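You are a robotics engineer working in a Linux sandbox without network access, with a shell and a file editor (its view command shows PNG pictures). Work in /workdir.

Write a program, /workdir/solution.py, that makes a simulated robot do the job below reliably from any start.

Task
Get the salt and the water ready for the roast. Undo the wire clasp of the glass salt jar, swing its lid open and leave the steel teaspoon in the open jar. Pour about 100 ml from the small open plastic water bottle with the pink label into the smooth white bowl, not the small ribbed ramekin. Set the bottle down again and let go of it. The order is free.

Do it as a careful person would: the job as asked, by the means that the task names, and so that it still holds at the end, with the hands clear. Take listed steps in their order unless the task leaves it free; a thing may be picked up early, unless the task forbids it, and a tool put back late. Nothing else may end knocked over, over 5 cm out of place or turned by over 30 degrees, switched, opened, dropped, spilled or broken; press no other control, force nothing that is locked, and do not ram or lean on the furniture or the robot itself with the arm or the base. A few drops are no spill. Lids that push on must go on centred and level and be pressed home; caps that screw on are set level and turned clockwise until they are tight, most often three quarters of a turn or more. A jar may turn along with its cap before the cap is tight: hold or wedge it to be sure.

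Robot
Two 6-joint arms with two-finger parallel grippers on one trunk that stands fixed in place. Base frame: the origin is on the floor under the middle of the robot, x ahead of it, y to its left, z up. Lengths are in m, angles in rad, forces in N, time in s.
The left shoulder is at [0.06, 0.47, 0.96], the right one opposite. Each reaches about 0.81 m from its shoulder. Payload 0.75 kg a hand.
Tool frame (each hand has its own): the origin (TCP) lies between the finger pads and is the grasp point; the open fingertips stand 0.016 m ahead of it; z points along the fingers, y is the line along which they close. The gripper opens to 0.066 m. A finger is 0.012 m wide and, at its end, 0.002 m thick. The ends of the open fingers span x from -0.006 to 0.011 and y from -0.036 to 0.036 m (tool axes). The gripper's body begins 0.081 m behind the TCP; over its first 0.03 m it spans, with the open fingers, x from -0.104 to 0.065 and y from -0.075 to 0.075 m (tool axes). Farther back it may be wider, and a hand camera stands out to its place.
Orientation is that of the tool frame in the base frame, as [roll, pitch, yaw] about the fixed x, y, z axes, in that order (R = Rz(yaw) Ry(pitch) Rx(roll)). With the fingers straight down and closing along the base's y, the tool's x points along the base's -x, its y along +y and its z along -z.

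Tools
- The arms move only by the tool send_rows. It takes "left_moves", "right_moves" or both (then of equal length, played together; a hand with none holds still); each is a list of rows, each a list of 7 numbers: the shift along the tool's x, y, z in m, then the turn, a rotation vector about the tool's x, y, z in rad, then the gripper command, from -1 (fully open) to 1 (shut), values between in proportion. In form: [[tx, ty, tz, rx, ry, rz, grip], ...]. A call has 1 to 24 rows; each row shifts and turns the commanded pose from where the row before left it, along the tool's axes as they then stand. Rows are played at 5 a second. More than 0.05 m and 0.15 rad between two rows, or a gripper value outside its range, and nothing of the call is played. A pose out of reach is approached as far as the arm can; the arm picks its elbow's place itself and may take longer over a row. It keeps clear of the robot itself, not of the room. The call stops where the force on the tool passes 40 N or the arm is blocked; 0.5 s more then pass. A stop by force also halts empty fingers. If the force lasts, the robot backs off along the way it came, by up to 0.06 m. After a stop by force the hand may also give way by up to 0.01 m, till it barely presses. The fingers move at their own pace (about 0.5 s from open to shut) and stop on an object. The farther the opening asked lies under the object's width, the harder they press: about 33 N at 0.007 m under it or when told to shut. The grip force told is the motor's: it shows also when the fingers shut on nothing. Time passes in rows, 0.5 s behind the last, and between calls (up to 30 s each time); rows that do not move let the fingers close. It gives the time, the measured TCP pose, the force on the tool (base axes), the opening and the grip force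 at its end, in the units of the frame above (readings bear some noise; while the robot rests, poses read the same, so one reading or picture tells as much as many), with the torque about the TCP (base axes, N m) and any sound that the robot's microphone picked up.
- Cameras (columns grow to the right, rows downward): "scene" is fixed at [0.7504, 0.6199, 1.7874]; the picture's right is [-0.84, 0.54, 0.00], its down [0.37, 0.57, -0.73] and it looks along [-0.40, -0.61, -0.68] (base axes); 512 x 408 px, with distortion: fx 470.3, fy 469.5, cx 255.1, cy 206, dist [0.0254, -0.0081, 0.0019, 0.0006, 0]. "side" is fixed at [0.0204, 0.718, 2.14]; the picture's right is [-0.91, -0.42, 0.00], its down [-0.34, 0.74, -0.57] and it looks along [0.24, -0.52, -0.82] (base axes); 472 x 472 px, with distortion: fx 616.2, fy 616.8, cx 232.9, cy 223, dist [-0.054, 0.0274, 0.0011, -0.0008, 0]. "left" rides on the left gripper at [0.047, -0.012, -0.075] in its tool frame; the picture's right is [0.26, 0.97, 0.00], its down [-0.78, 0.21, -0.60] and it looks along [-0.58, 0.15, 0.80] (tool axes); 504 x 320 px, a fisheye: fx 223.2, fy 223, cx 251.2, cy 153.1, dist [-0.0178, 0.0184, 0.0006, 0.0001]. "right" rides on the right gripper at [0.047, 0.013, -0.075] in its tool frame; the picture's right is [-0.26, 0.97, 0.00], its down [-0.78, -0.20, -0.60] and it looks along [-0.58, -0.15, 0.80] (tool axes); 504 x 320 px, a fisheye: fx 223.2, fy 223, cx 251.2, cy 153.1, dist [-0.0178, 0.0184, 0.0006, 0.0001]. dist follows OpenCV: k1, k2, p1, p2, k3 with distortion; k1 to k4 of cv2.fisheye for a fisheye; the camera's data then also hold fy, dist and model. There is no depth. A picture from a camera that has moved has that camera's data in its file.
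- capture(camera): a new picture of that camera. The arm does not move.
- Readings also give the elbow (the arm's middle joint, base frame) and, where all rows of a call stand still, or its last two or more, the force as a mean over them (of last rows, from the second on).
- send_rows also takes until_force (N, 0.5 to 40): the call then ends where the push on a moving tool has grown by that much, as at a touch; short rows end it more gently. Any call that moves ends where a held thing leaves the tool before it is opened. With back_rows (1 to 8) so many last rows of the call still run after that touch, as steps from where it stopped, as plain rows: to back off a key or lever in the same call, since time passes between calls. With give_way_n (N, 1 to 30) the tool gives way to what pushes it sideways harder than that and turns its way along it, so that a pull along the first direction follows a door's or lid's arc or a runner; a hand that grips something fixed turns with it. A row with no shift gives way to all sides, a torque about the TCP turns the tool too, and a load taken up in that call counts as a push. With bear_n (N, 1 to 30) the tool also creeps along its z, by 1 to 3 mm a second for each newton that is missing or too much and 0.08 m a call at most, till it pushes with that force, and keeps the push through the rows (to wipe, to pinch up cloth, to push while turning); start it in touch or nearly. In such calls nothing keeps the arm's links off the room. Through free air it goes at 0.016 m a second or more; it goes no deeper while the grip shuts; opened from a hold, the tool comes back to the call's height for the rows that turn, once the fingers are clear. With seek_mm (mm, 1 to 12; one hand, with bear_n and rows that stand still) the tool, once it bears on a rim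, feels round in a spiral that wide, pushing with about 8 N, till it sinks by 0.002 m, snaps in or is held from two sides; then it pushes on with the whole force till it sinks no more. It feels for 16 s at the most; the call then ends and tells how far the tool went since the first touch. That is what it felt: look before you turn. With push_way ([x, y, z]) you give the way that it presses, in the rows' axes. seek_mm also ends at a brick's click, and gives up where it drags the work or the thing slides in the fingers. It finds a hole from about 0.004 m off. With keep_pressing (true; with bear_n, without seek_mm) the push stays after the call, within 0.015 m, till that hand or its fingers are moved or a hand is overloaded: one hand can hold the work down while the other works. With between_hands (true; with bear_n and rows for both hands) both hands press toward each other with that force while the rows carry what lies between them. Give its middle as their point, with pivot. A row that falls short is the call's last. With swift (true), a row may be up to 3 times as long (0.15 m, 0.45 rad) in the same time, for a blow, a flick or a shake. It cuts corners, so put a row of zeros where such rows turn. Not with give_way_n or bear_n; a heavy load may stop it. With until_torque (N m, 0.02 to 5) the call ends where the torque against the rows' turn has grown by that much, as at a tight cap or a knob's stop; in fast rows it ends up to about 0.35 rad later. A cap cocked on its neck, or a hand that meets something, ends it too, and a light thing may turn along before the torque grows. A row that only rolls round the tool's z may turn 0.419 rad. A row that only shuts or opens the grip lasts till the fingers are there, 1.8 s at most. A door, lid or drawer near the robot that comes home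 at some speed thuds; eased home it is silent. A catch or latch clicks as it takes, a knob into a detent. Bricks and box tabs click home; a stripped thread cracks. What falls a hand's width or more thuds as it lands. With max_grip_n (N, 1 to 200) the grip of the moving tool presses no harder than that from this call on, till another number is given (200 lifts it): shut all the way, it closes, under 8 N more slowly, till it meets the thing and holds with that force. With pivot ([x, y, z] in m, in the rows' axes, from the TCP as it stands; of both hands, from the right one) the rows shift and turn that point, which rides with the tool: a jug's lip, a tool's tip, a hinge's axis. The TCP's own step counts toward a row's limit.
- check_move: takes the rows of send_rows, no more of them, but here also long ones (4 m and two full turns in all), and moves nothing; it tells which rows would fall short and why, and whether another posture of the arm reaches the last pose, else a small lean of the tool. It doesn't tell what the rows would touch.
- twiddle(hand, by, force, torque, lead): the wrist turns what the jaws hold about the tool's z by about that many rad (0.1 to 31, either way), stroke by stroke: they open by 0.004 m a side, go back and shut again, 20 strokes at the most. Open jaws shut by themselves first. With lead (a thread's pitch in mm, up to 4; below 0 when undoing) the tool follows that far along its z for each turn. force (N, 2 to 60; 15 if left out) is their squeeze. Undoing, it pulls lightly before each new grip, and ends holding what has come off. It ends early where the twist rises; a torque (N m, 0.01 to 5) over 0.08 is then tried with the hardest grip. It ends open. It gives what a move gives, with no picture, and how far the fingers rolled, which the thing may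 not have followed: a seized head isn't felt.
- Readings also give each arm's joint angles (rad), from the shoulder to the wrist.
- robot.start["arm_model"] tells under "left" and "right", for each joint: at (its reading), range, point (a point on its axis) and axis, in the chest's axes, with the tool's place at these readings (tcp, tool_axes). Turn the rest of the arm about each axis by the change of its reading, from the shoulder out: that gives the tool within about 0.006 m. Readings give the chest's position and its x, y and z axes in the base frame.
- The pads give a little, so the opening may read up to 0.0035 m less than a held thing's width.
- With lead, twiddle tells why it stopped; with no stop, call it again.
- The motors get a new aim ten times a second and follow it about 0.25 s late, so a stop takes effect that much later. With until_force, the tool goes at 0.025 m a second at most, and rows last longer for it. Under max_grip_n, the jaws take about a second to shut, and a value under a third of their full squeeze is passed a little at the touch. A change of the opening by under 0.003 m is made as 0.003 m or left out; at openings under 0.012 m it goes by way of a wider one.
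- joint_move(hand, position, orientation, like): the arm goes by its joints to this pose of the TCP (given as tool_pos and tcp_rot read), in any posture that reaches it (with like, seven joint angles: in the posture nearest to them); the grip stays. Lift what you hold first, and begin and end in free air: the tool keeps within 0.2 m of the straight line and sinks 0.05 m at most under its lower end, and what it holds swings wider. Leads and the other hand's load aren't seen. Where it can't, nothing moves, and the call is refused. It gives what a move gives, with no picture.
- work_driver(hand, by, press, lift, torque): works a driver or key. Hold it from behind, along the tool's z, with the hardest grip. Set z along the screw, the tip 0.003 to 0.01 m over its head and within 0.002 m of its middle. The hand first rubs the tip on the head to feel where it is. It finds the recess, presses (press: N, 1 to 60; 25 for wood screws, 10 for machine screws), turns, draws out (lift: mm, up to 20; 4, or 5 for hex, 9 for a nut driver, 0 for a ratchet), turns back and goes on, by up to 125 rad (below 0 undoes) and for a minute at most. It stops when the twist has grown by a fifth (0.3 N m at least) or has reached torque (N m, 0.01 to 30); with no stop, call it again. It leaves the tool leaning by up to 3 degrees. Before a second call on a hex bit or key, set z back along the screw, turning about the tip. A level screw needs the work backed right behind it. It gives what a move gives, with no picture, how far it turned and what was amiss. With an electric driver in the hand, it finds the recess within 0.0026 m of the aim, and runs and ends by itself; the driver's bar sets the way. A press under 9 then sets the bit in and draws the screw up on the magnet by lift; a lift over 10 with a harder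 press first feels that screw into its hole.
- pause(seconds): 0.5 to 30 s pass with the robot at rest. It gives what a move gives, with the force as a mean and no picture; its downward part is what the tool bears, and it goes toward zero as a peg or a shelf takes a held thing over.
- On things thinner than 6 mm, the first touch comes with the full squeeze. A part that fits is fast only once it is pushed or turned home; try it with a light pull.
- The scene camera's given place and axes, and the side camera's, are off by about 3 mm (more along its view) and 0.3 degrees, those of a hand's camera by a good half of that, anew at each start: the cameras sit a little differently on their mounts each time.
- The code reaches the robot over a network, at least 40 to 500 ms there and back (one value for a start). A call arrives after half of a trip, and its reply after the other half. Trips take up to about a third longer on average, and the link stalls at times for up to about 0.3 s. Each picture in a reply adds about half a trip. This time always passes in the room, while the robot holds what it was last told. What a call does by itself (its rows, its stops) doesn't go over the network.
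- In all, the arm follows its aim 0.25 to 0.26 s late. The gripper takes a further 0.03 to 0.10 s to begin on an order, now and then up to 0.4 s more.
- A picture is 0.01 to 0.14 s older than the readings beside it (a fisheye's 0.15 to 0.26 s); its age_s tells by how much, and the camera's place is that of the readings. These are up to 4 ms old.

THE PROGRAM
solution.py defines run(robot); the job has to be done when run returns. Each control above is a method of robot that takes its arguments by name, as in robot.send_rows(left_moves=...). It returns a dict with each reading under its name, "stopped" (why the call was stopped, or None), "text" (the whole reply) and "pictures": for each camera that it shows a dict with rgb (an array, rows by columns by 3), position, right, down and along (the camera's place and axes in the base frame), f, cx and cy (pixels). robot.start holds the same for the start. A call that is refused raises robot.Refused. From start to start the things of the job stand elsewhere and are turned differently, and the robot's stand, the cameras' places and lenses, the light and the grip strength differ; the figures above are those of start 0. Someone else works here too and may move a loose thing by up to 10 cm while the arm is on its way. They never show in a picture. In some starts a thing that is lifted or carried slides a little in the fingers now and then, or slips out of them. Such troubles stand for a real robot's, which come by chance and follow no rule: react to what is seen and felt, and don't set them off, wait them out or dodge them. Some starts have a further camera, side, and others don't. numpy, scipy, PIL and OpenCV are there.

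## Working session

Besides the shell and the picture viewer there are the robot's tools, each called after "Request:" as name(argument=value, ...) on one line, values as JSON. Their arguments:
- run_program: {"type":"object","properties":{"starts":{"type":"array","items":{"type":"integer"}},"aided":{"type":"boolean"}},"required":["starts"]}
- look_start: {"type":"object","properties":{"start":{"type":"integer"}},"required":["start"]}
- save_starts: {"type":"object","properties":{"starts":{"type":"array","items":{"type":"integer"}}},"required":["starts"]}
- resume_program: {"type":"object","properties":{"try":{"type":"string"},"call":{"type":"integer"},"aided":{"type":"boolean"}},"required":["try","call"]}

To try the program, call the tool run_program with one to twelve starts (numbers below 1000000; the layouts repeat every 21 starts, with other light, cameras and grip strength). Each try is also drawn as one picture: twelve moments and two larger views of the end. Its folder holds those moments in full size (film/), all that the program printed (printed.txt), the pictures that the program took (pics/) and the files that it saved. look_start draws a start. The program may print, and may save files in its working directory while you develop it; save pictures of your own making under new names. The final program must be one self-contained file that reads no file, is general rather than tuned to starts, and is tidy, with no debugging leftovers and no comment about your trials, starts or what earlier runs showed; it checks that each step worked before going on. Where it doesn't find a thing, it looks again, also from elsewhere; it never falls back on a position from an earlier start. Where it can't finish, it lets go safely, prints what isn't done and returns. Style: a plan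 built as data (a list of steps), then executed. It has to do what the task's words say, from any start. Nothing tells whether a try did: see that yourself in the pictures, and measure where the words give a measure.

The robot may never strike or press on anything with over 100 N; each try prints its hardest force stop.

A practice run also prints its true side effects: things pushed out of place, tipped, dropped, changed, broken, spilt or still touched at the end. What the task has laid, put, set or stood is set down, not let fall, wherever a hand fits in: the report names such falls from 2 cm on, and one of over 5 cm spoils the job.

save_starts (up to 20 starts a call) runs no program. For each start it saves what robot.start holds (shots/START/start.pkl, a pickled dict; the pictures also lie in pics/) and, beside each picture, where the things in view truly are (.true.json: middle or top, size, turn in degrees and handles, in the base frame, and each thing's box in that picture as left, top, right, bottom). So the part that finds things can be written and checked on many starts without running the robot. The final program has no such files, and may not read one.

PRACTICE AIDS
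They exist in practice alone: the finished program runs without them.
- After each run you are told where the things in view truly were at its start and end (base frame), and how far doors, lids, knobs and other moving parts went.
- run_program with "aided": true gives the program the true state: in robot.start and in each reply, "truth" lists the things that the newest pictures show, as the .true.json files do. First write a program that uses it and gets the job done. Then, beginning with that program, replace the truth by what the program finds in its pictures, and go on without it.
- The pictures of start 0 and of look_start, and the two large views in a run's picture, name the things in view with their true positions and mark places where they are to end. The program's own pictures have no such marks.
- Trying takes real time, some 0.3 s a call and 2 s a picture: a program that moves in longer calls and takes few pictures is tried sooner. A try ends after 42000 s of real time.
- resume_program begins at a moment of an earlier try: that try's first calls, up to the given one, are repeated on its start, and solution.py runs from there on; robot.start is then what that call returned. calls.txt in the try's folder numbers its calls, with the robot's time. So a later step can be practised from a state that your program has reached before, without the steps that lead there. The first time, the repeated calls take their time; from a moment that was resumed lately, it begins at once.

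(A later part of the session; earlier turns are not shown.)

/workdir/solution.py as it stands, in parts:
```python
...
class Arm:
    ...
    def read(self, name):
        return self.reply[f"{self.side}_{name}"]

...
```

```bash
cd /workdir; ls; ls -d */ | head -50
```

```text
a.txt
b.txt
dv.py
e1.py
e10.py
e11.py
e12.py
e13.py
e14.py
e15.py
e16.py
e17.py
e18.py
e2.py
e3.py
e4.py
e5.py
e6.py
e7.py
e8.py
e9.py
ed.py
final.py
lay.py
lib0.py
m.png
mk.sh
montage.py
nt.sh
o1.txt
o2.txt
old
pairs.pkl
pics
recal.py
runs
sfm.py
shots
solution.py
src
start0
t1.py
t10.py
t11.py
t12.py
t13.py
t14.py
t15.py
t16.py
t17.py
t18.py
t19.py
t2.py
t20.py
t21.py
t22.py
t23.py
t24.py
t25.py
t26.py
t27.py
t28.py
t29.py
t3.py
t30.py
t31.py
t32.py
t33.py
t34.py
t35.py
t36.py
t37.py
t38.py
t39.py
t4.py
t40.py
t41.py
t42.py
t43.py
t44.py
t45.py
t46.py
t47.py
t48.py
t49.py
t5.py
t50.py
t51.py
t52.py
t53.py
t54.py
t55.py
t56.py
t57.py
t58.py
t59.py
t6.py
t60.py
t61.py
t62.py
t63.py
t64.py
t65.py
t66.py
t67.py
t68.py
t69.py
t7.py
t70.py
t71.py
t72.py
t73.py
t74.py
t75.py
t76.py
t77.py
t78.py
t79.py
t8.py
t80.py
t81.py
t82.py
t83.py
t84.py
t85.py
t86.py
t87.py
t88.py
t89.py
t90.py
t91.py
t92.py
t93.py
tidy.py
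tools_list.py
v
x1.py
x2.py
x3.py
x4.py
x5.py
zoom.py
old/
pics/
runs/
shots/
src/
start0/
v/
```

```bash
cd /workdir; python3 - <<'E'
import ast,builtins,symtable
src=open('solution.py').read()
st=symtable.symtable(src,'s','exec')
top={s.get_name() for s in st.get_symbols() if s.is_assigned() or s.is_imported() or s.is_namespace()}
bad=[]
def walk(t):
    for s in t.get_symbols():
        if s.is_global() and s.is_referenced() and s.get_name() not in top and not hasattr(builtins,s.get_name()):
            bad.append((t.get_name(),s.get_name()))
    for c in t.get_children(): walk(c)
walk(st)
print('undefined',bad)
tree=ast.parse(src)
stores=set();loads={}
for n in ast.walk(tree):
    if isinstance(n,ast.Attribute):
        if isinstance(n.ctx,ast.Store): stores.add(n.attr)
        elif isinstance(n.value,ast.Name) and n.value.id in('job','self','arm','room','jar','view'): loads.setdefault(n.attr,n.lineno)
    if isinstance(n,(ast.FunctionDef,)): stores.add(n.name)
print({k:v for k,v in loads.items() if k not in stores})
E
grep -n "truth\|open(\|pickle\|note(" solution.py | head
```

```text
undefined []
{}
934:def is_open(views, place):
2010:    (study_lid if is_open(views, job.places["jar"]) else study_clasp)(job, views)
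```

Request:
run_program(starts=[400,401,402,403,404,405,406,407,408,409,410,411])

```text
start 400: the program ran to its end; ended at 798 s after 571 calls; force stops 1, the hardest at 40 N; side effects: none; picture: runs/038_start400/film.png
truly, at the start (base frame, m): wire clasp middle [0.454, -0.201, 1.029], turned to 0.0 degrees (shut 0.0, open 150.0); salt jar lid middle [0.478, -0.149, 1.03], turned to -0.0 degrees (shut 0.0, open 125.0); teaspoon middle [0.461, 0.04, 0.897], turned 120.0 degrees; salt jar middle [0.478, -0.149, 0.954], turned -25.0 degrees; water bottle middle [0.63, 0.018, 0.971], turned 37.0 degrees; white bowl middle [0.714, -0.177, 0.925], turned 101.0 degrees; potato chunk middle [0.38, -0.468, 0.963], turned -29.0 degrees; rosemary sprig middle [0.421, -0.447, 0.959], turned 14.0 degrees; potato chunk middle [0.321, -0.499, 0.97], turned -120.0 degrees; potato chunk middle [0.416, -0.447, 0.931], turned -54.0 degrees; potato chunk middle [0.341, -0.484, 0.936], turned 79.0 degrees; rosemary sprig middle [0.422, -0.478, 0.966], turned -92.0 degrees; green pepper strip middle [0.464, -0.418, 0.939], turned 179.0 degrees; potato chunk middle [0.376, -0.468, 0.93], turned 132.0 degrees; potato chunk middle [0.454, -0.437, 0.939], turned 109.0 degrees; red onion slice middle [0.377, -0.509, 0.952], turned 2.0 degrees
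truly, at the end (base frame, m): wire clasp middle [0.452, -0.216, 0.983], turned to 137.4 degrees (shut 0.0, open 150.0); salt jar lid middle [0.515, -0.064, 1.063], turned to 125.0 degrees (shut 0.0, open 125.0); teaspoon middle [0.482, -0.138, 0.977], turned -88.0 degrees; salt jar middle [0.48, -0.148, 0.954], turned -22.0 degrees; water bottle middle [0.516, 0.062, 0.971], turned 24.0 degrees; white bowl middle [0.714, -0.177, 0.925], turned 101.0 degrees; potato chunk middle [0.321, -0.499, 0.97], turned -120.0 degrees; green pepper strip middle [0.337, -0.536, 0.951], turned -23.0 degrees; potato chunk middle [0.38, -0.468, 0.963], turned -29.0 degrees; potato chunk middle [0.341, -0.484, 0.936], turned 79.0 degrees; red onion slice middle [0.377, -0.509, 0.952], turned 2.0 degrees; tomato wedge middle [0.348, -0.522, 0.928], turned 149.0 degrees; rosemary sprig middle [0.418, -0.518, 0.973], turned -146.0 degrees; rosemary sprig middle [0.422, -0.478, 0.966], turned -92.0 degrees; potato chunk middle [0.341, -0.551, 0.93], turned 170.0 degrees; green pepper strip middle [0.394, -0.531, 0.95], turned 172.0 degrees
truly, parts that move: wire clasp turns from 0 (shut) to 150 (open) degrees: 0 at the start, 0 to 137.4 on the way, 137.4 at the end; salt jar lid turns from 0 (shut) to 125 (open) degrees: -0 at the start, -0 to 125 on the way, 125 at the end; cutlery drawer slides from 0 (shut) to 400 (open) mm: 0 at the start, 0 to 0 on the way, 0 at the end
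Poured 100 ml.

start 401: the program ran to its end; ended at 635 s after 515 calls; force stops 0; side effects: teaspoon is still touched; picture: runs/038_start401/film.png
truly, at the start (base frame, m): wire clasp middle [0.458, -0.066, 1.029], turned to 0.0 degrees (shut 0.0, open 150.0); salt jar lid middle [0.457, -0.123, 1.03], turned to -0.0 degrees (shut 0.0, open 125.0); teaspoon middle [0.374, -0.083, 0.897], turned 93.0 degrees; salt jar middle [0.457, -0.123, 0.954], turned 178.0 degrees; water bottle middle [0.463, 0.162, 0.971], turned 120.0 degrees; white bowl middle [0.681, -0.125, 0.925], turned 160.0 degrees; rosemary sprig middle [0.371, -0.397, 0.959], turned 14.0 degrees; potato chunk middle [0.33, -0.418, 0.963], turned -29.0 degrees; green pepper strip middle [0.414, -0.368, 0.939], turned 179.0 degrees; potato chunk middle [0.271, -0.449, 0.97], turned -120.0 degrees; rosemary sprig middle [0.372, -0.428, 0.966], turned -92.0 degrees; potato chunk middle [0.366, -0.397, 0.931], turned -54.0 degrees; potato chunk middle [0.404, -0.387, 0.939], turned 109.0 degrees; rosemary sprig middle [0.497, -0.353, 0.966], turned 134.0 degrees; water bottle cap middle [0.45, 0.27, 0.898], turned 180.0 degrees; red pepper strip middle [0.431, -0.396, 0.945], turned -143.0 degrees
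truly, at the end (base frame, m): wire clasp middle [0.453, -0.056, 0.98], turned to 149.6 degrees (shut 0.0, open 150.0); salt jar lid middle [0.454, -0.216, 1.063], turned to 125.0 degrees (shut 0.0, open 125.0); teaspoon middle [0.422, -0.149, 1.2], turned -15.0 degrees; salt jar middle [0.454, -0.125, 0.954], turned -180.0 degrees; water bottle middle [0.399, 0.1, 0.971], turned 116.0 degrees; white bowl middle [0.681, -0.125, 0.925], turned 160.0 degrees; rosemary sprig middle [0.497, -0.353, 0.966], turned 134.0 degrees; red onion slice middle [0.535, -0.316, 0.938], turned -153.0 degrees; green pepper strip middle [0.414, -0.368, 0.939], turned 179.0 degrees; potato chunk middle [0.536, -0.342, 0.955], turned 23.0 degrees; red onion slice middle [0.479, -0.339, 0.921], turned 9.0 degrees; rosemary sprig middle [0.371, -0.397, 0.959], turned 14.0 degrees; orange pepper strip middle [0.461, -0.378, 0.948], turned 161.0 degrees; potato chunk middle [0.462, -0.362, 0.931], turned -125.0 degrees; potato chunk middle [0.504, -0.334, 0.923], turned 114.0 degrees; red onion slice middle [0.545, -0.328, 0.936], turned 134.0 degrees
truly, parts that move: wire clasp turns from 0 (shut) to 150 (open) degrees: 0 at the start, 0 to 149.6 on the way, 149.6 at the end; salt jar lid turns from 0 (shut) to 125 (open) degrees: -0 at the start, -0 to 125 on the way, 125 at the end; cutlery drawer slides from 0 (shut) to 400 (open) mm: 0 at the start, 0 to 0 on the way, 0 at the end
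Trying to push the clasp down: the jar is no longer where it was seen.
Trying to push the clasp down: the jar is no longer where it was seen.
Not done: push the clasp down.
Poured 117 ml.
Trying to leave the teaspoon in the jar: the spoon has turned in the fingers.
Trying to leave the teaspoon in the jar: there is no free way to lay the spoon down.
Trying to leave the teaspoon in the jar: there is no free way to lay the spoon down.
Trying to leave the teaspoon in the jar: there is no free way to lay the spoon down.
Trying to leave the teaspoon in the jar: there is no free way to lay the spoon down.
Trying to leave the teaspoon in the jar: there is no free way to lay the spoon down.
Trying to leave the teaspoon in the jar: there is no free way to lay the spoon down.
Not done: leave the teaspoon in the jar.
Trying to take the hands away: there is no free way to lay the spoon down.
Trying to take the hands away: there is no free way to lay the spoon down.
Trying to take the hands away: there is no free way to lay the spoon down.
Not done: take the hands away.

start 402: the program ran to its end; ended at 559 s after 500 calls; force stops 0; side effects: none; picture: runs/038_start402/film.png
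truly, at the start (base frame, m): wire clasp middle [0.438, 0.032, 1.029], turned to 0.0 degrees (shut 0.0, open 150.0); salt jar lid middle [0.404, -0.014, 1.03], turned to -0.0 degrees (shut 0.0, open 125.0); teaspoon middle [0.371, 0.224, 0.897], turned 106.0 degrees; salt jar middle [0.404, -0.014, 0.954], turned 144.0 degrees; water bottle middle [0.546, 0.317, 0.971], turned -25.0 degrees; white bowl middle [0.615, 0.074, 0.925], turned -171.0 degrees; rosemary sprig middle [0.318, -0.423, 0.968], turned 165.0 degrees; tomato wedge middle [0.294, -0.487, 0.95], turned -65.0 degrees; tomato wedge middle [0.334, -0.482, 0.949], turned -5.0 degrees; white onion slice middle [0.283, -0.403, 0.959], turned -90.0 degrees; rosemary sprig middle [0.345, -0.448, 0.95], turned 126.0 degrees; red pepper strip middle [0.29, -0.43, 0.944], turned -9.0 degrees; potato chunk middle [0.263, -0.411, 0.953], turned 150.0 degrees; rosemary sprig middle [0.384, -0.479, 0.953], turned -64.0 degrees; potato chunk middle [0.289, -0.461, 0.929], turned -5.0 degrees; potato chunk middle [0.341, -0.52, 0.937], turned -99.0 degrees
truly, at the end (base frame, m): wire clasp middle [0.448, 0.042, 0.981], turned to 143.4 degrees (shut 0.0, open 150.0); salt jar lid middle [0.349, -0.087, 1.063], turned to 125.0 degrees (shut 0.0, open 125.0); teaspoon middle [0.408, -0.024, 0.98], turned 103.0 degrees; salt jar middle [0.405, -0.014, 0.954], turned 142.0 degrees; water bottle middle [0.548, 0.317, 0.971], turned -5.0 degrees; white bowl middle [0.615, 0.074, 0.925], turned -171.0 degrees; white onion slice middle [0.283, -0.403, 0.959], turned -90.0 degrees; rosemary sprig middle [0.318, -0.423, 0.968], turned 165.0 degrees; tomato wedge middle [0.294, -0.487, 0.95], turned -65.0 degrees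; potato chunk middle [0.263, -0.411, 0.953], turned 150.0 degrees; red pepper strip middle [0.29, -0.43, 0.944], turned -9.0 degrees; tomato wedge middle [0.334, -0.482, 0.949], turned -5.0 degrees; potato chunk middle [0.289, -0.461, 0.929], turned -5.0 degrees; rosemary sprig middle [0.345, -0.448, 0.95], turned 126.0 degrees; green pepper strip middle [0.237, -0.336, 0.951], turned -23.0 degrees; pan handle middle [0.24, -0.427, 0.922], turned to -0.0 degrees (shut 0.0, open 95.0)
truly, parts that move: wire clasp turns from 0 (shut) to 150 (open) degrees: 0 at the start, 0 to 143.4 on the way, 143.4 at the end; salt jar lid turns from 0 (shut) to 125 (open) degrees: -0 at the start, -0 to 125 on the way, 125 at the end; cutlery drawer slides from 0 (shut) to 400 (open) mm: 0 at the start, 0 to 0 on the way, 0 at the end; pan handle turns from 0 (shut) to 95 (open) degrees: -0 at the start, -0 to -0 on the way, -0 at the end
Poured 94 ml.

start 403: the program ran to its end; ended at 759 s after 643 calls; force stops 5, the hardest at 40 N; side effects: none; picture: runs/038_start403/film.png
truly, at the start (base frame, m): wire clasp middle [0.403, -0.02, 1.029], turned to 0.0 degrees (shut 0.0, open 150.0); salt jar lid middle [0.46, -0.02, 1.03], turned to -0.0 degrees (shut 0.0, open 125.0); teaspoon middle [0.409, 0.116, 0.897], turned 105.0 degrees; salt jar middle [0.46, -0.02, 0.954], turned -90.0 degrees; water bottle middle [0.46, 0.322, 0.971], turned -19.0 degrees; white bowl middle [0.63, 0.013, 0.925], turned -157.0 degrees; rosemary sprig middle [0.318, -0.423, 0.968], turned 165.0 degrees; tomato wedge middle [0.294, -0.487, 0.95], turned -65.0 degrees; tomato wedge middle [0.334, -0.482, 0.949], turned -5.0 degrees; white onion slice middle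 [0.283, -0.403, 0.959], turned -90.0 degrees; rosemary sprig middle [0.345, -0.448, 0.95], turned 126.0 degrees; red pepper strip middle [0.29, -0.43, 0.944], turned -9.0 degrees; potato chunk middle [0.263, -0.411, 0.953], turned 150.0 degrees; rosemary sprig middle [0.384, -0.479, 0.953], turned -64.0 degrees; potato chunk middle [0.289, -0.461, 0.929], turned -5.0 degrees; potato chunk middle [0.341, -0.52, 0.937], turned -99.0 degrees
truly, at the end (base frame, m): wire clasp middle [0.394, -0.015, 0.98], turned to 150.0 degrees (shut 0.0, open 150.0); salt jar lid middle [0.553, -0.022, 1.063], turned to 125.0 degrees (shut 0.0, open 125.0); teaspoon middle [0.476, -0.025, 0.981], turned 167.0 degrees; salt jar middle [0.462, -0.018, 0.954], turned -93.0 degrees; water bottle middle [0.46, 0.323, 0.971], turned -40.0 degrees; white bowl middle [0.63, 0.013, 0.925], turned -157.0 degrees; white onion slice middle [0.283, -0.403, 0.959], turned -90.0 degrees; rosemary sprig middle [0.318, -0.423, 0.968], turned 165.0 degrees; tomato wedge middle [0.294, -0.487, 0.95], turned -65.0 degrees; potato chunk middle [0.263, -0.411, 0.953], turned 150.0 degrees; red pepper strip middle [0.29, -0.43, 0.944], turned -9.0 degrees; tomato wedge middle [0.334, -0.482, 0.949], turned -5.0 degrees; potato chunk middle [0.289, -0.461, 0.929], turned -5.0 degrees; rosemary sprig middle [0.345, -0.448, 0.95], turned 126.0 degrees; green pepper strip middle [0.237, -0.336, 0.951], turned -23.0 degrees; pan handle middle [0.24, -0.427, 0.922], turned to -0.0 degrees (shut 0.0, open 95.0)
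truly, parts that move: wire clasp turns from 0 (shut) to 150 (open) degrees: 0 at the start, 0 to 150 on the way, 150 at the end; salt jar lid turns from 0 (shut) to 125 (open) degrees: -0 at the start, -0 to 125 on the way, 125 at the end; pan handle turns from 0 (shut) to 95 (open) degrees: -0 at the start, -0 to -0 on the way, -0 at the end; cutlery drawer slides from 0 (shut) to 400 (open) mm: 0 at the start, 0 to 0 on the way, 0 at the end
Trying to pour 100 ml of water into the white bowl: the pouring hand was stopped: stopped in row 5 (left hand): the force on the tool passed its limit at 40 N (the readings are from after the stop); the commanded pose is now the measured one.
Trying to pour 100 ml of water into the white bowl: the bottle has slid in the fingers.
Poured 94 ml.

start 404: the program ran to its end; ended at 619 s after 525 calls; force stops 0; side effects: none; picture: runs/038_start404/film.png
truly, at the start (base frame, m): wire clasp middle [0.345, 0.03, 1.029], turned to 0.0 degrees (shut 0.0, open 150.0); salt jar lid middle [0.313, -0.017, 1.03], turned to -0.0 degrees (shut 0.0, open 125.0); teaspoon middle [0.458, 0.082, 0.897], turned -47.0 degrees; salt jar middle [0.313, -0.017, 0.954], turned 145.0 degrees; water bottle middle [0.365, 0.206, 0.971], turned -50.0 degrees; white bowl middle [0.675, 0.066, 0.925], turned 33.0 degrees; rosemary sprig middle [0.318, -0.423, 0.968], turned 165.0 degrees; tomato wedge middle [0.294, -0.487, 0.95], turned -65.0 degrees; white onion slice middle [0.283, -0.403, 0.959], turned -90.0 degrees; tomato wedge middle [0.334, -0.482, 0.949], turned -5.0 degrees; rosemary sprig middle [0.345, -0.448, 0.95], turned 126.0 degrees; red pepper strip middle [0.29, -0.43, 0.944], turned -9.0 degrees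; potato chunk middle [0.263, -0.411, 0.953], turned 150.0 degrees; rosemary sprig middle [0.384, -0.479, 0.953], turned -64.0 degrees; potato chunk middle [0.289, -0.461, 0.929], turned -5.0 degrees; potato chunk middle [0.341, -0.52, 0.937], turned -99.0 degrees
truly, at the end (base frame, m): wire clasp middle [0.36, 0.043, 0.986], turned to 126.6 degrees (shut 0.0, open 150.0); salt jar lid middle [0.259, -0.091, 1.063], turned to 125.0 degrees (shut 0.0, open 125.0); teaspoon middle [0.312, -0.03, 0.98], turned 97.0 degrees; salt jar middle [0.314, -0.019, 0.954], turned 143.0 degrees; water bottle middle [0.365, 0.205, 0.971], turned -49.0 degrees; white bowl middle [0.675, 0.066, 0.925], turned 33.0 degrees; tomato wedge middle [0.294, -0.487, 0.95], turned -65.0 degrees; white onion slice middle [0.283, -0.403, 0.959], turned -90.0 degrees; rosemary sprig middle [0.318, -0.423, 0.968], turned 165.0 degrees; potato chunk middle [0.263, -0.411, 0.953], turned 150.0 degrees; red pepper strip middle [0.29, -0.43, 0.944], turned -9.0 degrees; tomato wedge middle [0.334, -0.482, 0.949], turned -5.0 degrees; potato chunk middle [0.289, -0.461, 0.929], turned -5.0 degrees; rosemary sprig middle [0.345, -0.448, 0.95], turned 126.0 degrees; pan handle middle [0.24, -0.427, 0.922], turned to -0.0 degrees (shut 0.0, open 95.0); green pepper strip middle [0.237, -0.336, 0.951], turned -23.0 degrees
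truly, parts that move: wire clasp turns from 0 (shut) to 150 (open) degrees: 0 at the start, 0 to 126.6 on the way, 126.6 at the end; salt jar lid turns from 0 (shut) to 125 (open) degrees: -0 at the start, -0 to 125 on the way, 125 at the end; pan handle turns from 0 (shut) to 95 (open) degrees: -0 at the start, -0 to -0 on the way, -0 at the end
Poured 94 ml.

start 405: the program ran to its end; ended at 704 s after 536 calls; force stops 0; side effects: none; picture: runs/038_start405/film.png
truly, at the start (base frame, m): wire clasp middle [0.338, -0.046, 1.029], turned to 0.0 degrees (shut 0.0, open 150.0); salt jar lid middle [0.395, -0.042, 1.03], turned to -0.0 degrees (shut 0.0, open 125.0); teaspoon middle [0.364, 0.091, 0.897], turned 49.0 degrees; salt jar middle [0.395, -0.042, 0.954], turned -86.0 degrees; water bottle middle [0.563, 0.282, 0.971], turned 65.0 degrees; white bowl middle [0.639, 0.023, 0.925], turned 26.0 degrees; white onion slice middle [0.333, -0.453, 0.959], turned -90.0 degrees; rosemary sprig middle [0.368, -0.473, 0.968], turned 165.0 degrees; potato chunk middle [0.313, -0.461, 0.953], turned 150.0 degrees; red pepper strip middle [0.34, -0.48, 0.944], turned -9.0 degrees; tomato wedge middle [0.344, -0.537, 0.95], turned -65.0 degrees; rosemary sprig middle [0.369, -0.368, 0.973], turned -146.0 degrees; green pepper strip middle [0.287, -0.386, 0.951], turned -23.0 degrees; potato chunk middle [0.327, -0.428, 0.939], turned -179.0 degrees; rosemary sprig middle [0.395, -0.498, 0.95], turned 126.0 degrees; tomato wedge middle [0.384, -0.532, 0.949], turned -5.0 degrees
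truly, at the end (base frame, m): wire clasp middle [0.326, -0.04, 0.982], turned to 140.3 degrees (shut 0.0, open 150.0); salt jar lid middle [0.489, -0.038, 1.063], turned to 125.0 degrees (shut 0.0, open 125.0); teaspoon middle [0.364, 0.091, 0.897], turned 49.0 degrees; salt jar middle [0.398, -0.039, 0.954], turned -89.0 degrees; water bottle middle [0.563, 0.282, 0.971], turned 65.0 degrees; white bowl middle [0.639, 0.023, 0.925], turned 26.0 degrees; white onion slice middle [0.333, -0.453, 0.959], turned -90.0 degrees; potato chunk middle [0.271, -0.349, 0.97], turned -120.0 degrees; potato chunk middle [0.313, -0.461, 0.953], turned 150.0 degrees; green pepper strip middle [0.287, -0.386, 0.951], turned -23.0 degrees; rosemary sprig middle [0.368, -0.473, 0.968], turned 165.0 degrees; red pepper strip middle [0.34, -0.48, 0.944], turned -9.0 degrees; tomato wedge middle [0.344, -0.537, 0.95], turned -65.0 degrees; potato chunk middle [0.327, -0.428, 0.939], turned -179.0 degrees; pan handle middle [0.29, -0.477, 0.922], turned to -0.0 degrees (shut 0.0, open 95.0); potato chunk middle [0.291, -0.401, 0.93], turned 170.0 degrees
truly, parts that move: wire clasp turns from 0 (shut) to 150 (open) degrees: 0 at the start, 0 to 140.3 on the way, 140.3 at the end; salt jar lid turns from 0 (shut) to 125 (open) degrees: -0 at the start, -0 to 125 on the way, 125 at the end; pan handle turns from 0 (shut) to 95 (open) degrees: -0 at the start, -0 to -0 on the way, -0 at the end; cutlery drawer slides from 0 (shut) to 400 (open) mm: 0 at the start, 0 to 0 on the way, 0 at the end
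Poured 95 ml.
Trying to leave the teaspoon in the jar: the spoon is no longer where it was seen.
Trying to leave the teaspoon in the jar: the spoon is no longer where it was seen.
Trying to leave the teaspoon in the jar: the spoon is no longer where it was seen.
Trying to leave the teaspoon in the jar: the spoon is no longer where it was seen.
Trying to leave the teaspoon in the jar: the spoon is no longer where it was seen.
Trying to leave the teaspoon in the jar: the spoon is no longer where it was seen.
Trying to leave the teaspoon in the jar: the spoon is no longer where it was seen.
Not done: leave the teaspoon in the jar.

start 406: the program ran to its end; ended at 888 s after 628 calls; force stops 1, the hardest at 43 N; side effects: none; picture: runs/038_start406/film.png
truly, at the start (base frame, m): wire clasp middle [0.46, -0.087, 1.029], turned to 0.0 degrees (shut 0.0, open 150.0); salt jar lid middle [0.411, -0.059, 1.03], turned to -0.0 degrees (shut 0.0, open 125.0); teaspoon middle [0.446, 0.123, 0.897], turned -56.0 degrees; salt jar middle [0.411, -0.059, 0.954], turned 60.0 degrees; water bottle middle [0.557, 0.284, 0.971], turned 64.0 degrees; white bowl middle [0.591, 0.03, 0.925], turned 87.0 degrees; white onion slice middle [0.333, -0.453, 0.959], turned -90.0 degrees; rosemary sprig middle [0.368, -0.473, 0.968], turned 165.0 degrees; potato chunk middle [0.313, -0.461, 0.953], turned 150.0 degrees; red pepper strip middle [0.34, -0.48, 0.944], turned -9.0 degrees; tomato wedge middle [0.344, -0.537, 0.95], turned -65.0 degrees; rosemary sprig middle [0.369, -0.368, 0.973], turned -146.0 degrees; green pepper strip middle [0.287, -0.386, 0.951], turned -23.0 degrees; potato chunk middle [0.327, -0.428, 0.939], turned -179.0 degrees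; potato chunk middle [0.271, -0.349, 0.97], turned -120.0 degrees; rosemary sprig middle [0.395, -0.498, 0.95], turned 126.0 degrees
truly, at the end (base frame, m): wire clasp middle [0.472, -0.095, 0.982], turned to 141.4 degrees (shut 0.0, open 150.0); salt jar lid middle [0.33, -0.015, 1.063], turned to 125.0 degrees (shut 0.0, open 125.0); teaspoon middle [0.417, -0.041, 0.974], turned -93.0 degrees; salt jar middle [0.409, -0.06, 0.954], turned 60.0 degrees; water bottle middle [0.558, 0.287, 0.971], turned 52.0 degrees; white bowl middle [0.591, 0.03, 0.925], turned 87.0 degrees; white onion slice middle [0.333, -0.453, 0.959], turned -90.0 degrees; potato chunk middle [0.271, -0.349, 0.97], turned -120.0 degrees; potato chunk middle [0.313, -0.461, 0.953], turned 150.0 degrees; green pepper strip middle [0.287, -0.386, 0.951], turned -23.0 degrees; rosemary sprig middle [0.368, -0.473, 0.968], turned 165.0 degrees; red pepper strip middle [0.34, -0.48, 0.944], turned -9.0 degrees; tomato wedge middle [0.344, -0.537, 0.95], turned -65.0 degrees; potato chunk middle [0.327, -0.428, 0.939], turned -179.0 degrees; pan handle middle [0.29, -0.477, 0.922], turned to -0.0 degrees (shut 0.0, open 95.0); potato chunk middle [0.291, -0.401, 0.93], turned 170.0 degrees
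truly, parts that move: wire clasp turns from 0 (shut) to 150 (open) degrees: 0 at the start, 0 to 141.4 on the way, 141.4 at the end; salt jar lid turns from 0 (shut) to 125 (open) degrees: -0 at the start, -0 to 125 on the way, 125 at the end; pan handle turns from 0 (shut) to 95 (open) degrees: -0 at the start, -0 to -0 on the way, -0 at the end; cutlery drawer slides from 0 (shut) to 400 (open) mm: 0 at the start, 0 to 0 on the way, 0 at the end
Poured 95 ml.
Trying to leave the teaspoon in the jar: the spoon has turned in the fingers.
Trying to leave the teaspoon in the jar: the left hand was stopped on its way: stopped in row 8 (left hand): the held thing left the tool; the commanded pose is now the measured one.

start 407: the program ran to its end; ended at 563 s after 520 calls; force stops 1, the hardest at 58 N; side effects: none; picture: runs/038_start407/film.png
truly, at the start (base frame, m): wire clasp middle [0.321, -0.042, 1.029], turned to 0.0 degrees (shut 0.0, open 150.0); salt jar lid middle [0.352, 0.006, 1.03], turned to -0.0 degrees (shut 0.0, open 125.0); teaspoon middle [0.34, 0.193, 0.897], turned 29.0 degrees; salt jar middle [0.352, 0.006, 0.954], turned -33.0 degrees; water bottle middle [0.493, 0.261, 0.971], turned 7.0 degrees; white bowl middle [0.687, 0.089, 0.925], turned -86.0 degrees; rosemary sprig middle [0.318, -0.423, 0.968], turned 165.0 degrees; tomato wedge middle [0.294, -0.487, 0.95], turned -65.0 degrees; tomato wedge middle [0.334, -0.482, 0.949], turned -5.0 degrees; white onion slice middle [0.283, -0.403, 0.959], turned -90.0 degrees; rosemary sprig middle [0.345, -0.448, 0.95], turned 126.0 degrees; red pepper strip middle [0.29, -0.43, 0.944], turned -9.0 degrees; potato chunk middle [0.263, -0.411, 0.953], turned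 150.0 degrees; rosemary sprig middle [0.384, -0.479, 0.953], turned -64.0 degrees; potato chunk middle [0.289, -0.461, 0.929], turned -5.0 degrees; potato chunk middle [0.341, -0.52, 0.937], turned -99.0 degrees
truly, at the end (base frame, m): wire clasp middle [0.316, -0.057, 0.982], turned to 141.3 degrees (shut 0.0, open 150.0); salt jar lid middle [0.394, 0.085, 1.063], turned to 125.0 degrees (shut 0.0, open 125.0); teaspoon middle [0.363, 0.001, 0.98], turned 148.0 degrees; salt jar middle [0.35, 0.005, 0.954], turned -29.0 degrees; water bottle middle [0.492, 0.26, 0.971], turned 6.0 degrees; white bowl middle [0.687, 0.089, 0.925], turned -86.0 degrees; tomato wedge middle [0.294, -0.487, 0.95], turned -65.0 degrees; white onion slice middle [0.283, -0.403, 0.959], turned -90.0 degrees; rosemary sprig middle [0.318, -0.423, 0.968], turned 165.0 degrees; potato chunk middle [0.263, -0.411, 0.953], turned 150.0 degrees; red pepper strip middle [0.29, -0.43, 0.944], turned -9.0 degrees; tomato wedge middle [0.334, -0.482, 0.949], turned -5.0 degrees; potato chunk middle [0.289, -0.461, 0.929], turned -5.0 degrees; rosemary sprig middle [0.345, -0.448, 0.95], turned 126.0 degrees; pan handle middle [0.24, -0.427, 0.922], turned to -0.0 degrees (shut 0.0, open 95.0); green pepper strip middle [0.237, -0.336, 0.951], turned -23.0 degrees
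truly, parts that move: wire clasp turns from 0 (shut) to 150 (open) degrees: 0 at the start, 0 to 141.3 on the way, 141.3 at the end; salt jar lid turns from 0 (shut) to 125 (open) degrees: -0 at the start, -0 to 125 on the way, 125 at the end; pan handle turns from 0 (shut) to 95 (open) degrees: -0 at the start, -0 to -0 on the way, -0 at the end; cutlery drawer slides from 0 (shut) to 400 (open) mm: 0 at the start, 0 to 0 on the way, 0 at the end
Poured 104 ml.
Trying to leave the teaspoon in the jar: the spoon is no longer where it was seen.

start 408: the program ran to its end; ended at 538 s after 465 calls; force stops 0; side effects: none; picture: runs/038_start408/film.png
truly, at the start (base frame, m): wire clasp middle [0.377, 0.011, 1.029], turned to 0.0 degrees (shut 0.0, open 150.0); salt jar lid middle [0.434, 0.018, 1.03], turned to -0.0 degrees (shut 0.0, open 125.0); teaspoon middle [0.388, 0.231, 0.897], turned -11.0 degrees; salt jar middle [0.434, 0.018, 0.954], turned -83.0 degrees; water bottle middle [0.48, 0.319, 0.971], turned 26.0 degrees; white bowl middle [0.615, 0.091, 0.925], turned -174.0 degrees; rosemary sprig middle [0.318, -0.423, 0.968], turned 165.0 degrees; tomato wedge middle [0.294, -0.487, 0.95], turned -65.0 degrees; tomato wedge middle [0.334, -0.482, 0.949], turned -5.0 degrees; white onion slice middle [0.283, -0.403, 0.959], turned -90.0 degrees; rosemary sprig middle [0.345, -0.448, 0.95], turned 126.0 degrees; red pepper strip middle [0.29, -0.43, 0.944], turned -9.0 degrees; potato chunk middle [0.263, -0.411, 0.953], turned 150.0 degrees; rosemary sprig middle [0.384, -0.479, 0.953], turned -64.0 degrees; potato chunk middle [0.289, -0.461, 0.929], turned -5.0 degrees; potato chunk middle [0.341, -0.52, 0.937],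 turned -99.0 degrees
truly, at the end (base frame, m): wire clasp middle [0.365, 0.005, 0.98], turned to 146.4 degrees (shut 0.0, open 150.0); salt jar lid middle [0.523, 0.035, 1.063], turned to 125.0 degrees (shut 0.0, open 125.0); teaspoon middle [0.437, 0.006, 0.98], turned 101.0 degrees; salt jar middle [0.433, 0.018, 0.954], turned -79.0 degrees; water bottle middle [0.483, 0.318, 0.971], turned 49.0 degrees; white bowl middle [0.615, 0.091, 0.925], turned -174.0 degrees; rosemary sprig middle [0.318, -0.423, 0.968], turned 165.0 degrees; white onion slice middle [0.283, -0.403, 0.959], turned -90.0 degrees; tomato wedge middle [0.294, -0.487, 0.95], turned -65.0 degrees; potato chunk middle [0.263, -0.411, 0.953], turned 150.0 degrees; red pepper strip middle [0.29, -0.43, 0.944], turned -9.0 degrees; tomato wedge middle [0.334, -0.482, 0.949], turned -5.0 degrees; rosemary sprig middle [0.345, -0.448, 0.95], turned 126.0 degrees; potato chunk middle [0.289, -0.461, 0.929], turned -5.0 degrees; potato chunk middle [0.277, -0.378, 0.939], turned -179.0 degrees; green pepper strip middle [0.237, -0.336, 0.951], turned -23.0 degrees
truly, parts that move: wire clasp turns from 0 (shut) to 150 (open) degrees: 0 at the start, 0 to 146.4 on the way, 146.4 at the end; salt jar lid turns from 0 (shut) to 125 (open) degrees: -0 at the start, -0 to 125 on the way, 125 at the end; pan handle turns from 0 (shut) to 95 (open) degrees: -0 at the start, -0 to -0 on the way, -0 at the end; cutlery drawer slides from 0 (shut) to 400 (open) mm: 0 at the start, 0 to 0 on the way, 0 at the end
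Poured 95 ml.

start 409: the program ran to its end; ended at 756 s after 546 calls; force stops 0; side effects: none; picture: runs/038_start409/film.png
truly, at the start (base frame, m): wire clasp middle [0.451, 0.059, 1.029], turned to 0.0 degrees (shut 0.0, open 150.0); salt jar lid middle [0.466, 0.004, 1.03], turned to -0.0 degrees (shut 0.0, open 125.0); teaspoon middle [0.342, 0.155, 0.897], turned -6.0 degrees; salt jar middle [0.466, 0.004, 0.954], turned -165.0 degrees; water bottle middle [0.424, 0.239, 0.971], turned 91.0 degrees; white bowl middle [0.64, 0.074, 0.925], turned -99.0 degrees; rosemary sprig middle [0.318, -0.423, 0.968], turned 165.0 degrees; tomato wedge middle [0.294, -0.487, 0.95], turned -65.0 degrees; tomato wedge middle [0.334, -0.482, 0.949], turned -5.0 degrees; white onion slice middle [0.283, -0.403, 0.959], turned -90.0 degrees; rosemary sprig middle [0.345, -0.448, 0.95], turned 126.0 degrees; red pepper strip middle [0.29, -0.43, 0.944], turned -9.0 degrees; potato chunk middle [0.263, -0.411, 0.953], turned 150.0 degrees; rosemary sprig middle [0.384, -0.479, 0.953], turned -64.0 degrees; potato chunk middle [0.289, -0.461, 0.929], turned -5.0 degrees; potato chunk middle [0.341, -0.52, 0.937], turned -99.0 degrees
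truly, at the end (base frame, m): wire clasp middle [0.457, 0.071, 0.98], turned to 148.9 degrees (shut 0.0, open 150.0); salt jar lid middle [0.486, -0.086, 1.063], turned to 125.0 degrees (shut 0.0, open 125.0); teaspoon middle [0.474, -0.009, 0.98], turned 104.0 degrees; salt jar middle [0.469, 0.004, 0.954], turned -170.0 degrees; water bottle middle [0.427, 0.236, 0.971], turned 107.0 degrees; white bowl middle [0.64, 0.074, 0.925], turned -99.0 degrees; rosemary sprig middle [0.318, -0.423, 0.968], turned 165.0 degrees; white onion slice middle [0.283, -0.403, 0.959], turned -90.0 degrees; tomato wedge middle [0.294, -0.487, 0.95], turned -65.0 degrees; potato chunk middle [0.263, -0.411, 0.953], turned 150.0 degrees; red pepper strip middle [0.29, -0.43, 0.944], turned -9.0 degrees; tomato wedge middle [0.334, -0.482, 0.949], turned -5.0 degrees; potato chunk middle [0.289, -0.461, 0.929], turned -5.0 degrees; rosemary sprig middle [0.345, -0.448, 0.95], turned 126.0 degrees; pan handle middle [0.24, -0.427, 0.922], turned to -0.0 degrees (shut 0.0, open 95.0); green pepper strip middle [0.237, -0.336, 0.951], turned -23.0 degrees
truly, parts that move: wire clasp turns from 0 (shut) to 150 (open) degrees: 0 at the start, 0 to 148.9 on the way, 148.9 at the end; salt jar lid turns from 0 (shut) to 125 (open) degrees: -0 at the start, -0 to 125 on the way, 125 at the end; pan handle turns from 0 (shut) to 95 (open) degrees: -0 at the start, -0 to -0 on the way, -0 at the end; cutlery drawer slides from 0 (shut) to 400 (open) mm: 0 at the start, 0 to 0 on the way, 0 at the end
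Poured 104 ml.

start 410: the program ran to its end; ended at 675 s after 556 calls; force stops 0; side effects: none; picture: runs/038_start410/film.png
truly, at the start (base frame, m): wire clasp middle [0.347, -0.137, 1.029], turned to 0.0 degrees (shut 0.0, open 150.0); salt jar lid middle [0.404, -0.134, 1.03], turned to -0.0 degrees (shut 0.0, open 125.0); teaspoon middle [0.361, -0.021, 0.897], turned -160.0 degrees; salt jar middle [0.404, -0.134, 0.954], turned -87.0 degrees; water bottle middle [0.587, 0.086, 0.971], turned -95.0 degrees; white bowl middle [0.666, -0.074, 0.925], turned -67.0 degrees; potato chunk middle [0.271, -0.449, 0.97], turned -120.0 degrees; rosemary sprig middle [0.369, -0.468, 0.973], turned -146.0 degrees; potato chunk middle [0.331, -0.418, 0.963], turned -29.0 degrees; red onion slice middle [0.327, -0.459, 0.952], turned 2.0 degrees; green pepper strip middle [0.287, -0.486, 0.951], turned -23.0 degrees; rosemary sprig middle [0.372, -0.428, 0.966], turned -92.0 degrees; green pepper strip middle [0.344, -0.481, 0.95], turned 172.0 degrees; white onion slice middle [0.333, -0.553, 0.959], turned -90.0 degrees; potato chunk middle [0.291, -0.434, 0.936], turned 79.0 degrees; rosemary sprig middle [0.371, -0.397, 0.959], turned 14.0 degrees
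truly, at the end (base frame, m): wire clasp middle [0.333, -0.135, 0.982], turned to 141.0 degrees (shut 0.0, open 150.0); salt jar lid middle [0.496, -0.131, 1.063], turned to 125.0 degrees (shut 0.0, open 125.0); teaspoon middle [0.408, -0.143, 0.977], turned 87.0 degrees; salt jar middle [0.405, -0.133, 0.954], turned -89.0 degrees; water bottle middle [0.395, 0.135, 0.971], turned -67.0 degrees; white bowl middle [0.611, -0.152, 0.925], turned -66.0 degrees; potato chunk middle [0.271, -0.449, 0.97], turned -120.0 degrees; green pepper strip middle [0.287, -0.486, 0.951], turned -23.0 degrees; potato chunk middle [0.331, -0.418, 0.963], turned -29.0 degrees; red onion slice middle [0.327, -0.459, 0.952], turned 2.0 degrees; rosemary sprig middle [0.369, -0.468, 0.973], turned -146.0 degrees; potato chunk middle [0.291, -0.434, 0.936], turned 79.0 degrees; white onion slice middle [0.333, -0.553, 0.959], turned -90.0 degrees; green pepper strip middle [0.344, -0.481, 0.95], turned 172.0 degrees; tomato wedge middle [0.298, -0.472, 0.928], turned 149.0 degrees; potato chunk middle [0.313, -0.561, 0.953], turned 150.0 degrees
truly, parts that move: wire clasp turns from 0 (shut) to 150 (open) degrees: 0 at the start, 0 to 141 on the way, 141 at the end; salt jar lid turns from 0 (shut) to 125 (open) degrees: -0 at the start, -0 to 125 on the way, 125 at the end; cutlery drawer slides from 0 (shut) to 400 (open) mm: 0 at the start, 0 to 0 on the way, 0 at the end
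Poured 103 ml.

start 411: the program ran to its end; ended at 609 s after 488 calls; force stops 0; side effects: none; picture: runs/038_start411/film.png
truly, at the start (base frame, m): wire clasp middle [0.439, 0.094, 1.029], turned to 0.0 degrees (shut 0.0, open 150.0); salt jar lid middle [0.456, 0.04, 1.03], turned to -0.0 degrees (shut 0.0, open 125.0); teaspoon middle [0.461, 0.199, 0.897], turned -40.0 degrees; salt jar middle [0.456, 0.04, 0.954], turned -162.0 degrees; water bottle middle [0.379, 0.333, 0.971], turned 64.0 degrees; white bowl middle [0.686, 0.093, 0.925], turned 73.0 degrees; tomato wedge middle [0.344, -0.437, 0.95], turned -65.0 degrees; rosemary sprig middle [0.368, -0.373, 0.968], turned 165.0 degrees; tomato wedge middle [0.384, -0.432, 0.949], turned -5.0 degrees; white onion slice middle [0.333, -0.353, 0.959], turned -90.0 degrees; red pepper strip middle [0.34, -0.38, 0.944], turned -9.0 degrees; potato chunk middle [0.313, -0.361, 0.953], turned 150.0 degrees; tomato wedge middle [0.364, -0.467, 0.926], turned -69.0 degrees; potato chunk middle [0.339, -0.411, 0.929], turned -5.0 degrees; potato chunk middle [0.391, -0.47, 0.937], turned -99.0 degrees; rosemary sprig middle [0.395, -0.398, 0.95], turned 126.0 degrees
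truly, at the end (base frame, m): wire clasp middle [0.442, 0.108, 0.983], turned to 137.7 degrees (shut 0.0, open 150.0); salt jar lid middle [0.482, -0.051, 1.063], turned to 125.0 degrees (shut 0.0, open 125.0); teaspoon middle [0.47, 0.034, 0.98], turned 170.0 degrees; salt jar middle [0.46, 0.037, 0.954], turned -166.0 degrees; water bottle middle [0.381, 0.332, 0.971], turned 64.0 degrees; white bowl middle [0.686, 0.093, 0.925], turned 73.0 degrees; tomato wedge middle [0.344, -0.437, 0.95], turned -65.0 degrees; potato chunk middle [0.313, -0.361, 0.953], turned 150.0 degrees; white onion slice middle [0.333, -0.353, 0.959], turned -90.0 degrees; rosemary sprig middle [0.368, -0.373, 0.968], turned 165.0 degrees; red pepper strip middle [0.34, -0.38, 0.944], turned -9.0 degrees; tomato wedge middle [0.384, -0.432, 0.949], turned -5.0 degrees; potato chunk middle [0.339, -0.411, 0.929], turned -5.0 degrees; pan handle middle [0.29, -0.377, 0.922], turned to -0.0 degrees (shut 0.0, open 95.0); tomato wedge middle [0.364, -0.467, 0.926], turned -69.0 degrees; potato chunk middle [0.391, -0.47, 0.937], turned -99.0 degrees
truly, parts that move: wire clasp turns from 0 (shut) to 150 (open) degrees: 0 at the start, 0 to 137.7 on the way, 137.7 at the end; salt jar lid turns from 0 (shut) to 125 (open) degrees: -0 at the start, -0 to 125 on the way, 125 at the end; pan handle turns from 0 (shut) to 95 (open) degrees: -0 at the start, -0 to -0 on the way, -0 at the end; cutlery drawer slides from 0 (shut) to 400 (open) mm: 0 at the start, 0 to 0 on the way, 0 at the end
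Poured 108 ml.
```

```bash
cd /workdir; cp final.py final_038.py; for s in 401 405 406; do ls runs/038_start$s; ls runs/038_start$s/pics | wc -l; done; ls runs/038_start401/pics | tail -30
```

```text
calls.txt
film
film.png
pics
printed.txt
solution.py
240
calls.txt
film
film.png
pics
printed.txt
solution.py
256
calls.txt
film
film.png
pics
printed.txt
solution.py
270
448_right.json
448_right.png
452_right.json
452_right.png
455_right.json
455_right.png
463_scene.json
463_scene.png
485_scene.json
485_scene.png
491_right.json
491_right.png
494_right.json
494_right.png
497_right.json
497_right.png
502_right.json
502_right.png
505_scene.json
505_scene.png
509_right.json
509_right.png
515_right.json
515_right.png
524_right.json
524_right.png
535_right.json
535_right.png
554_right.json
554_right.png
```

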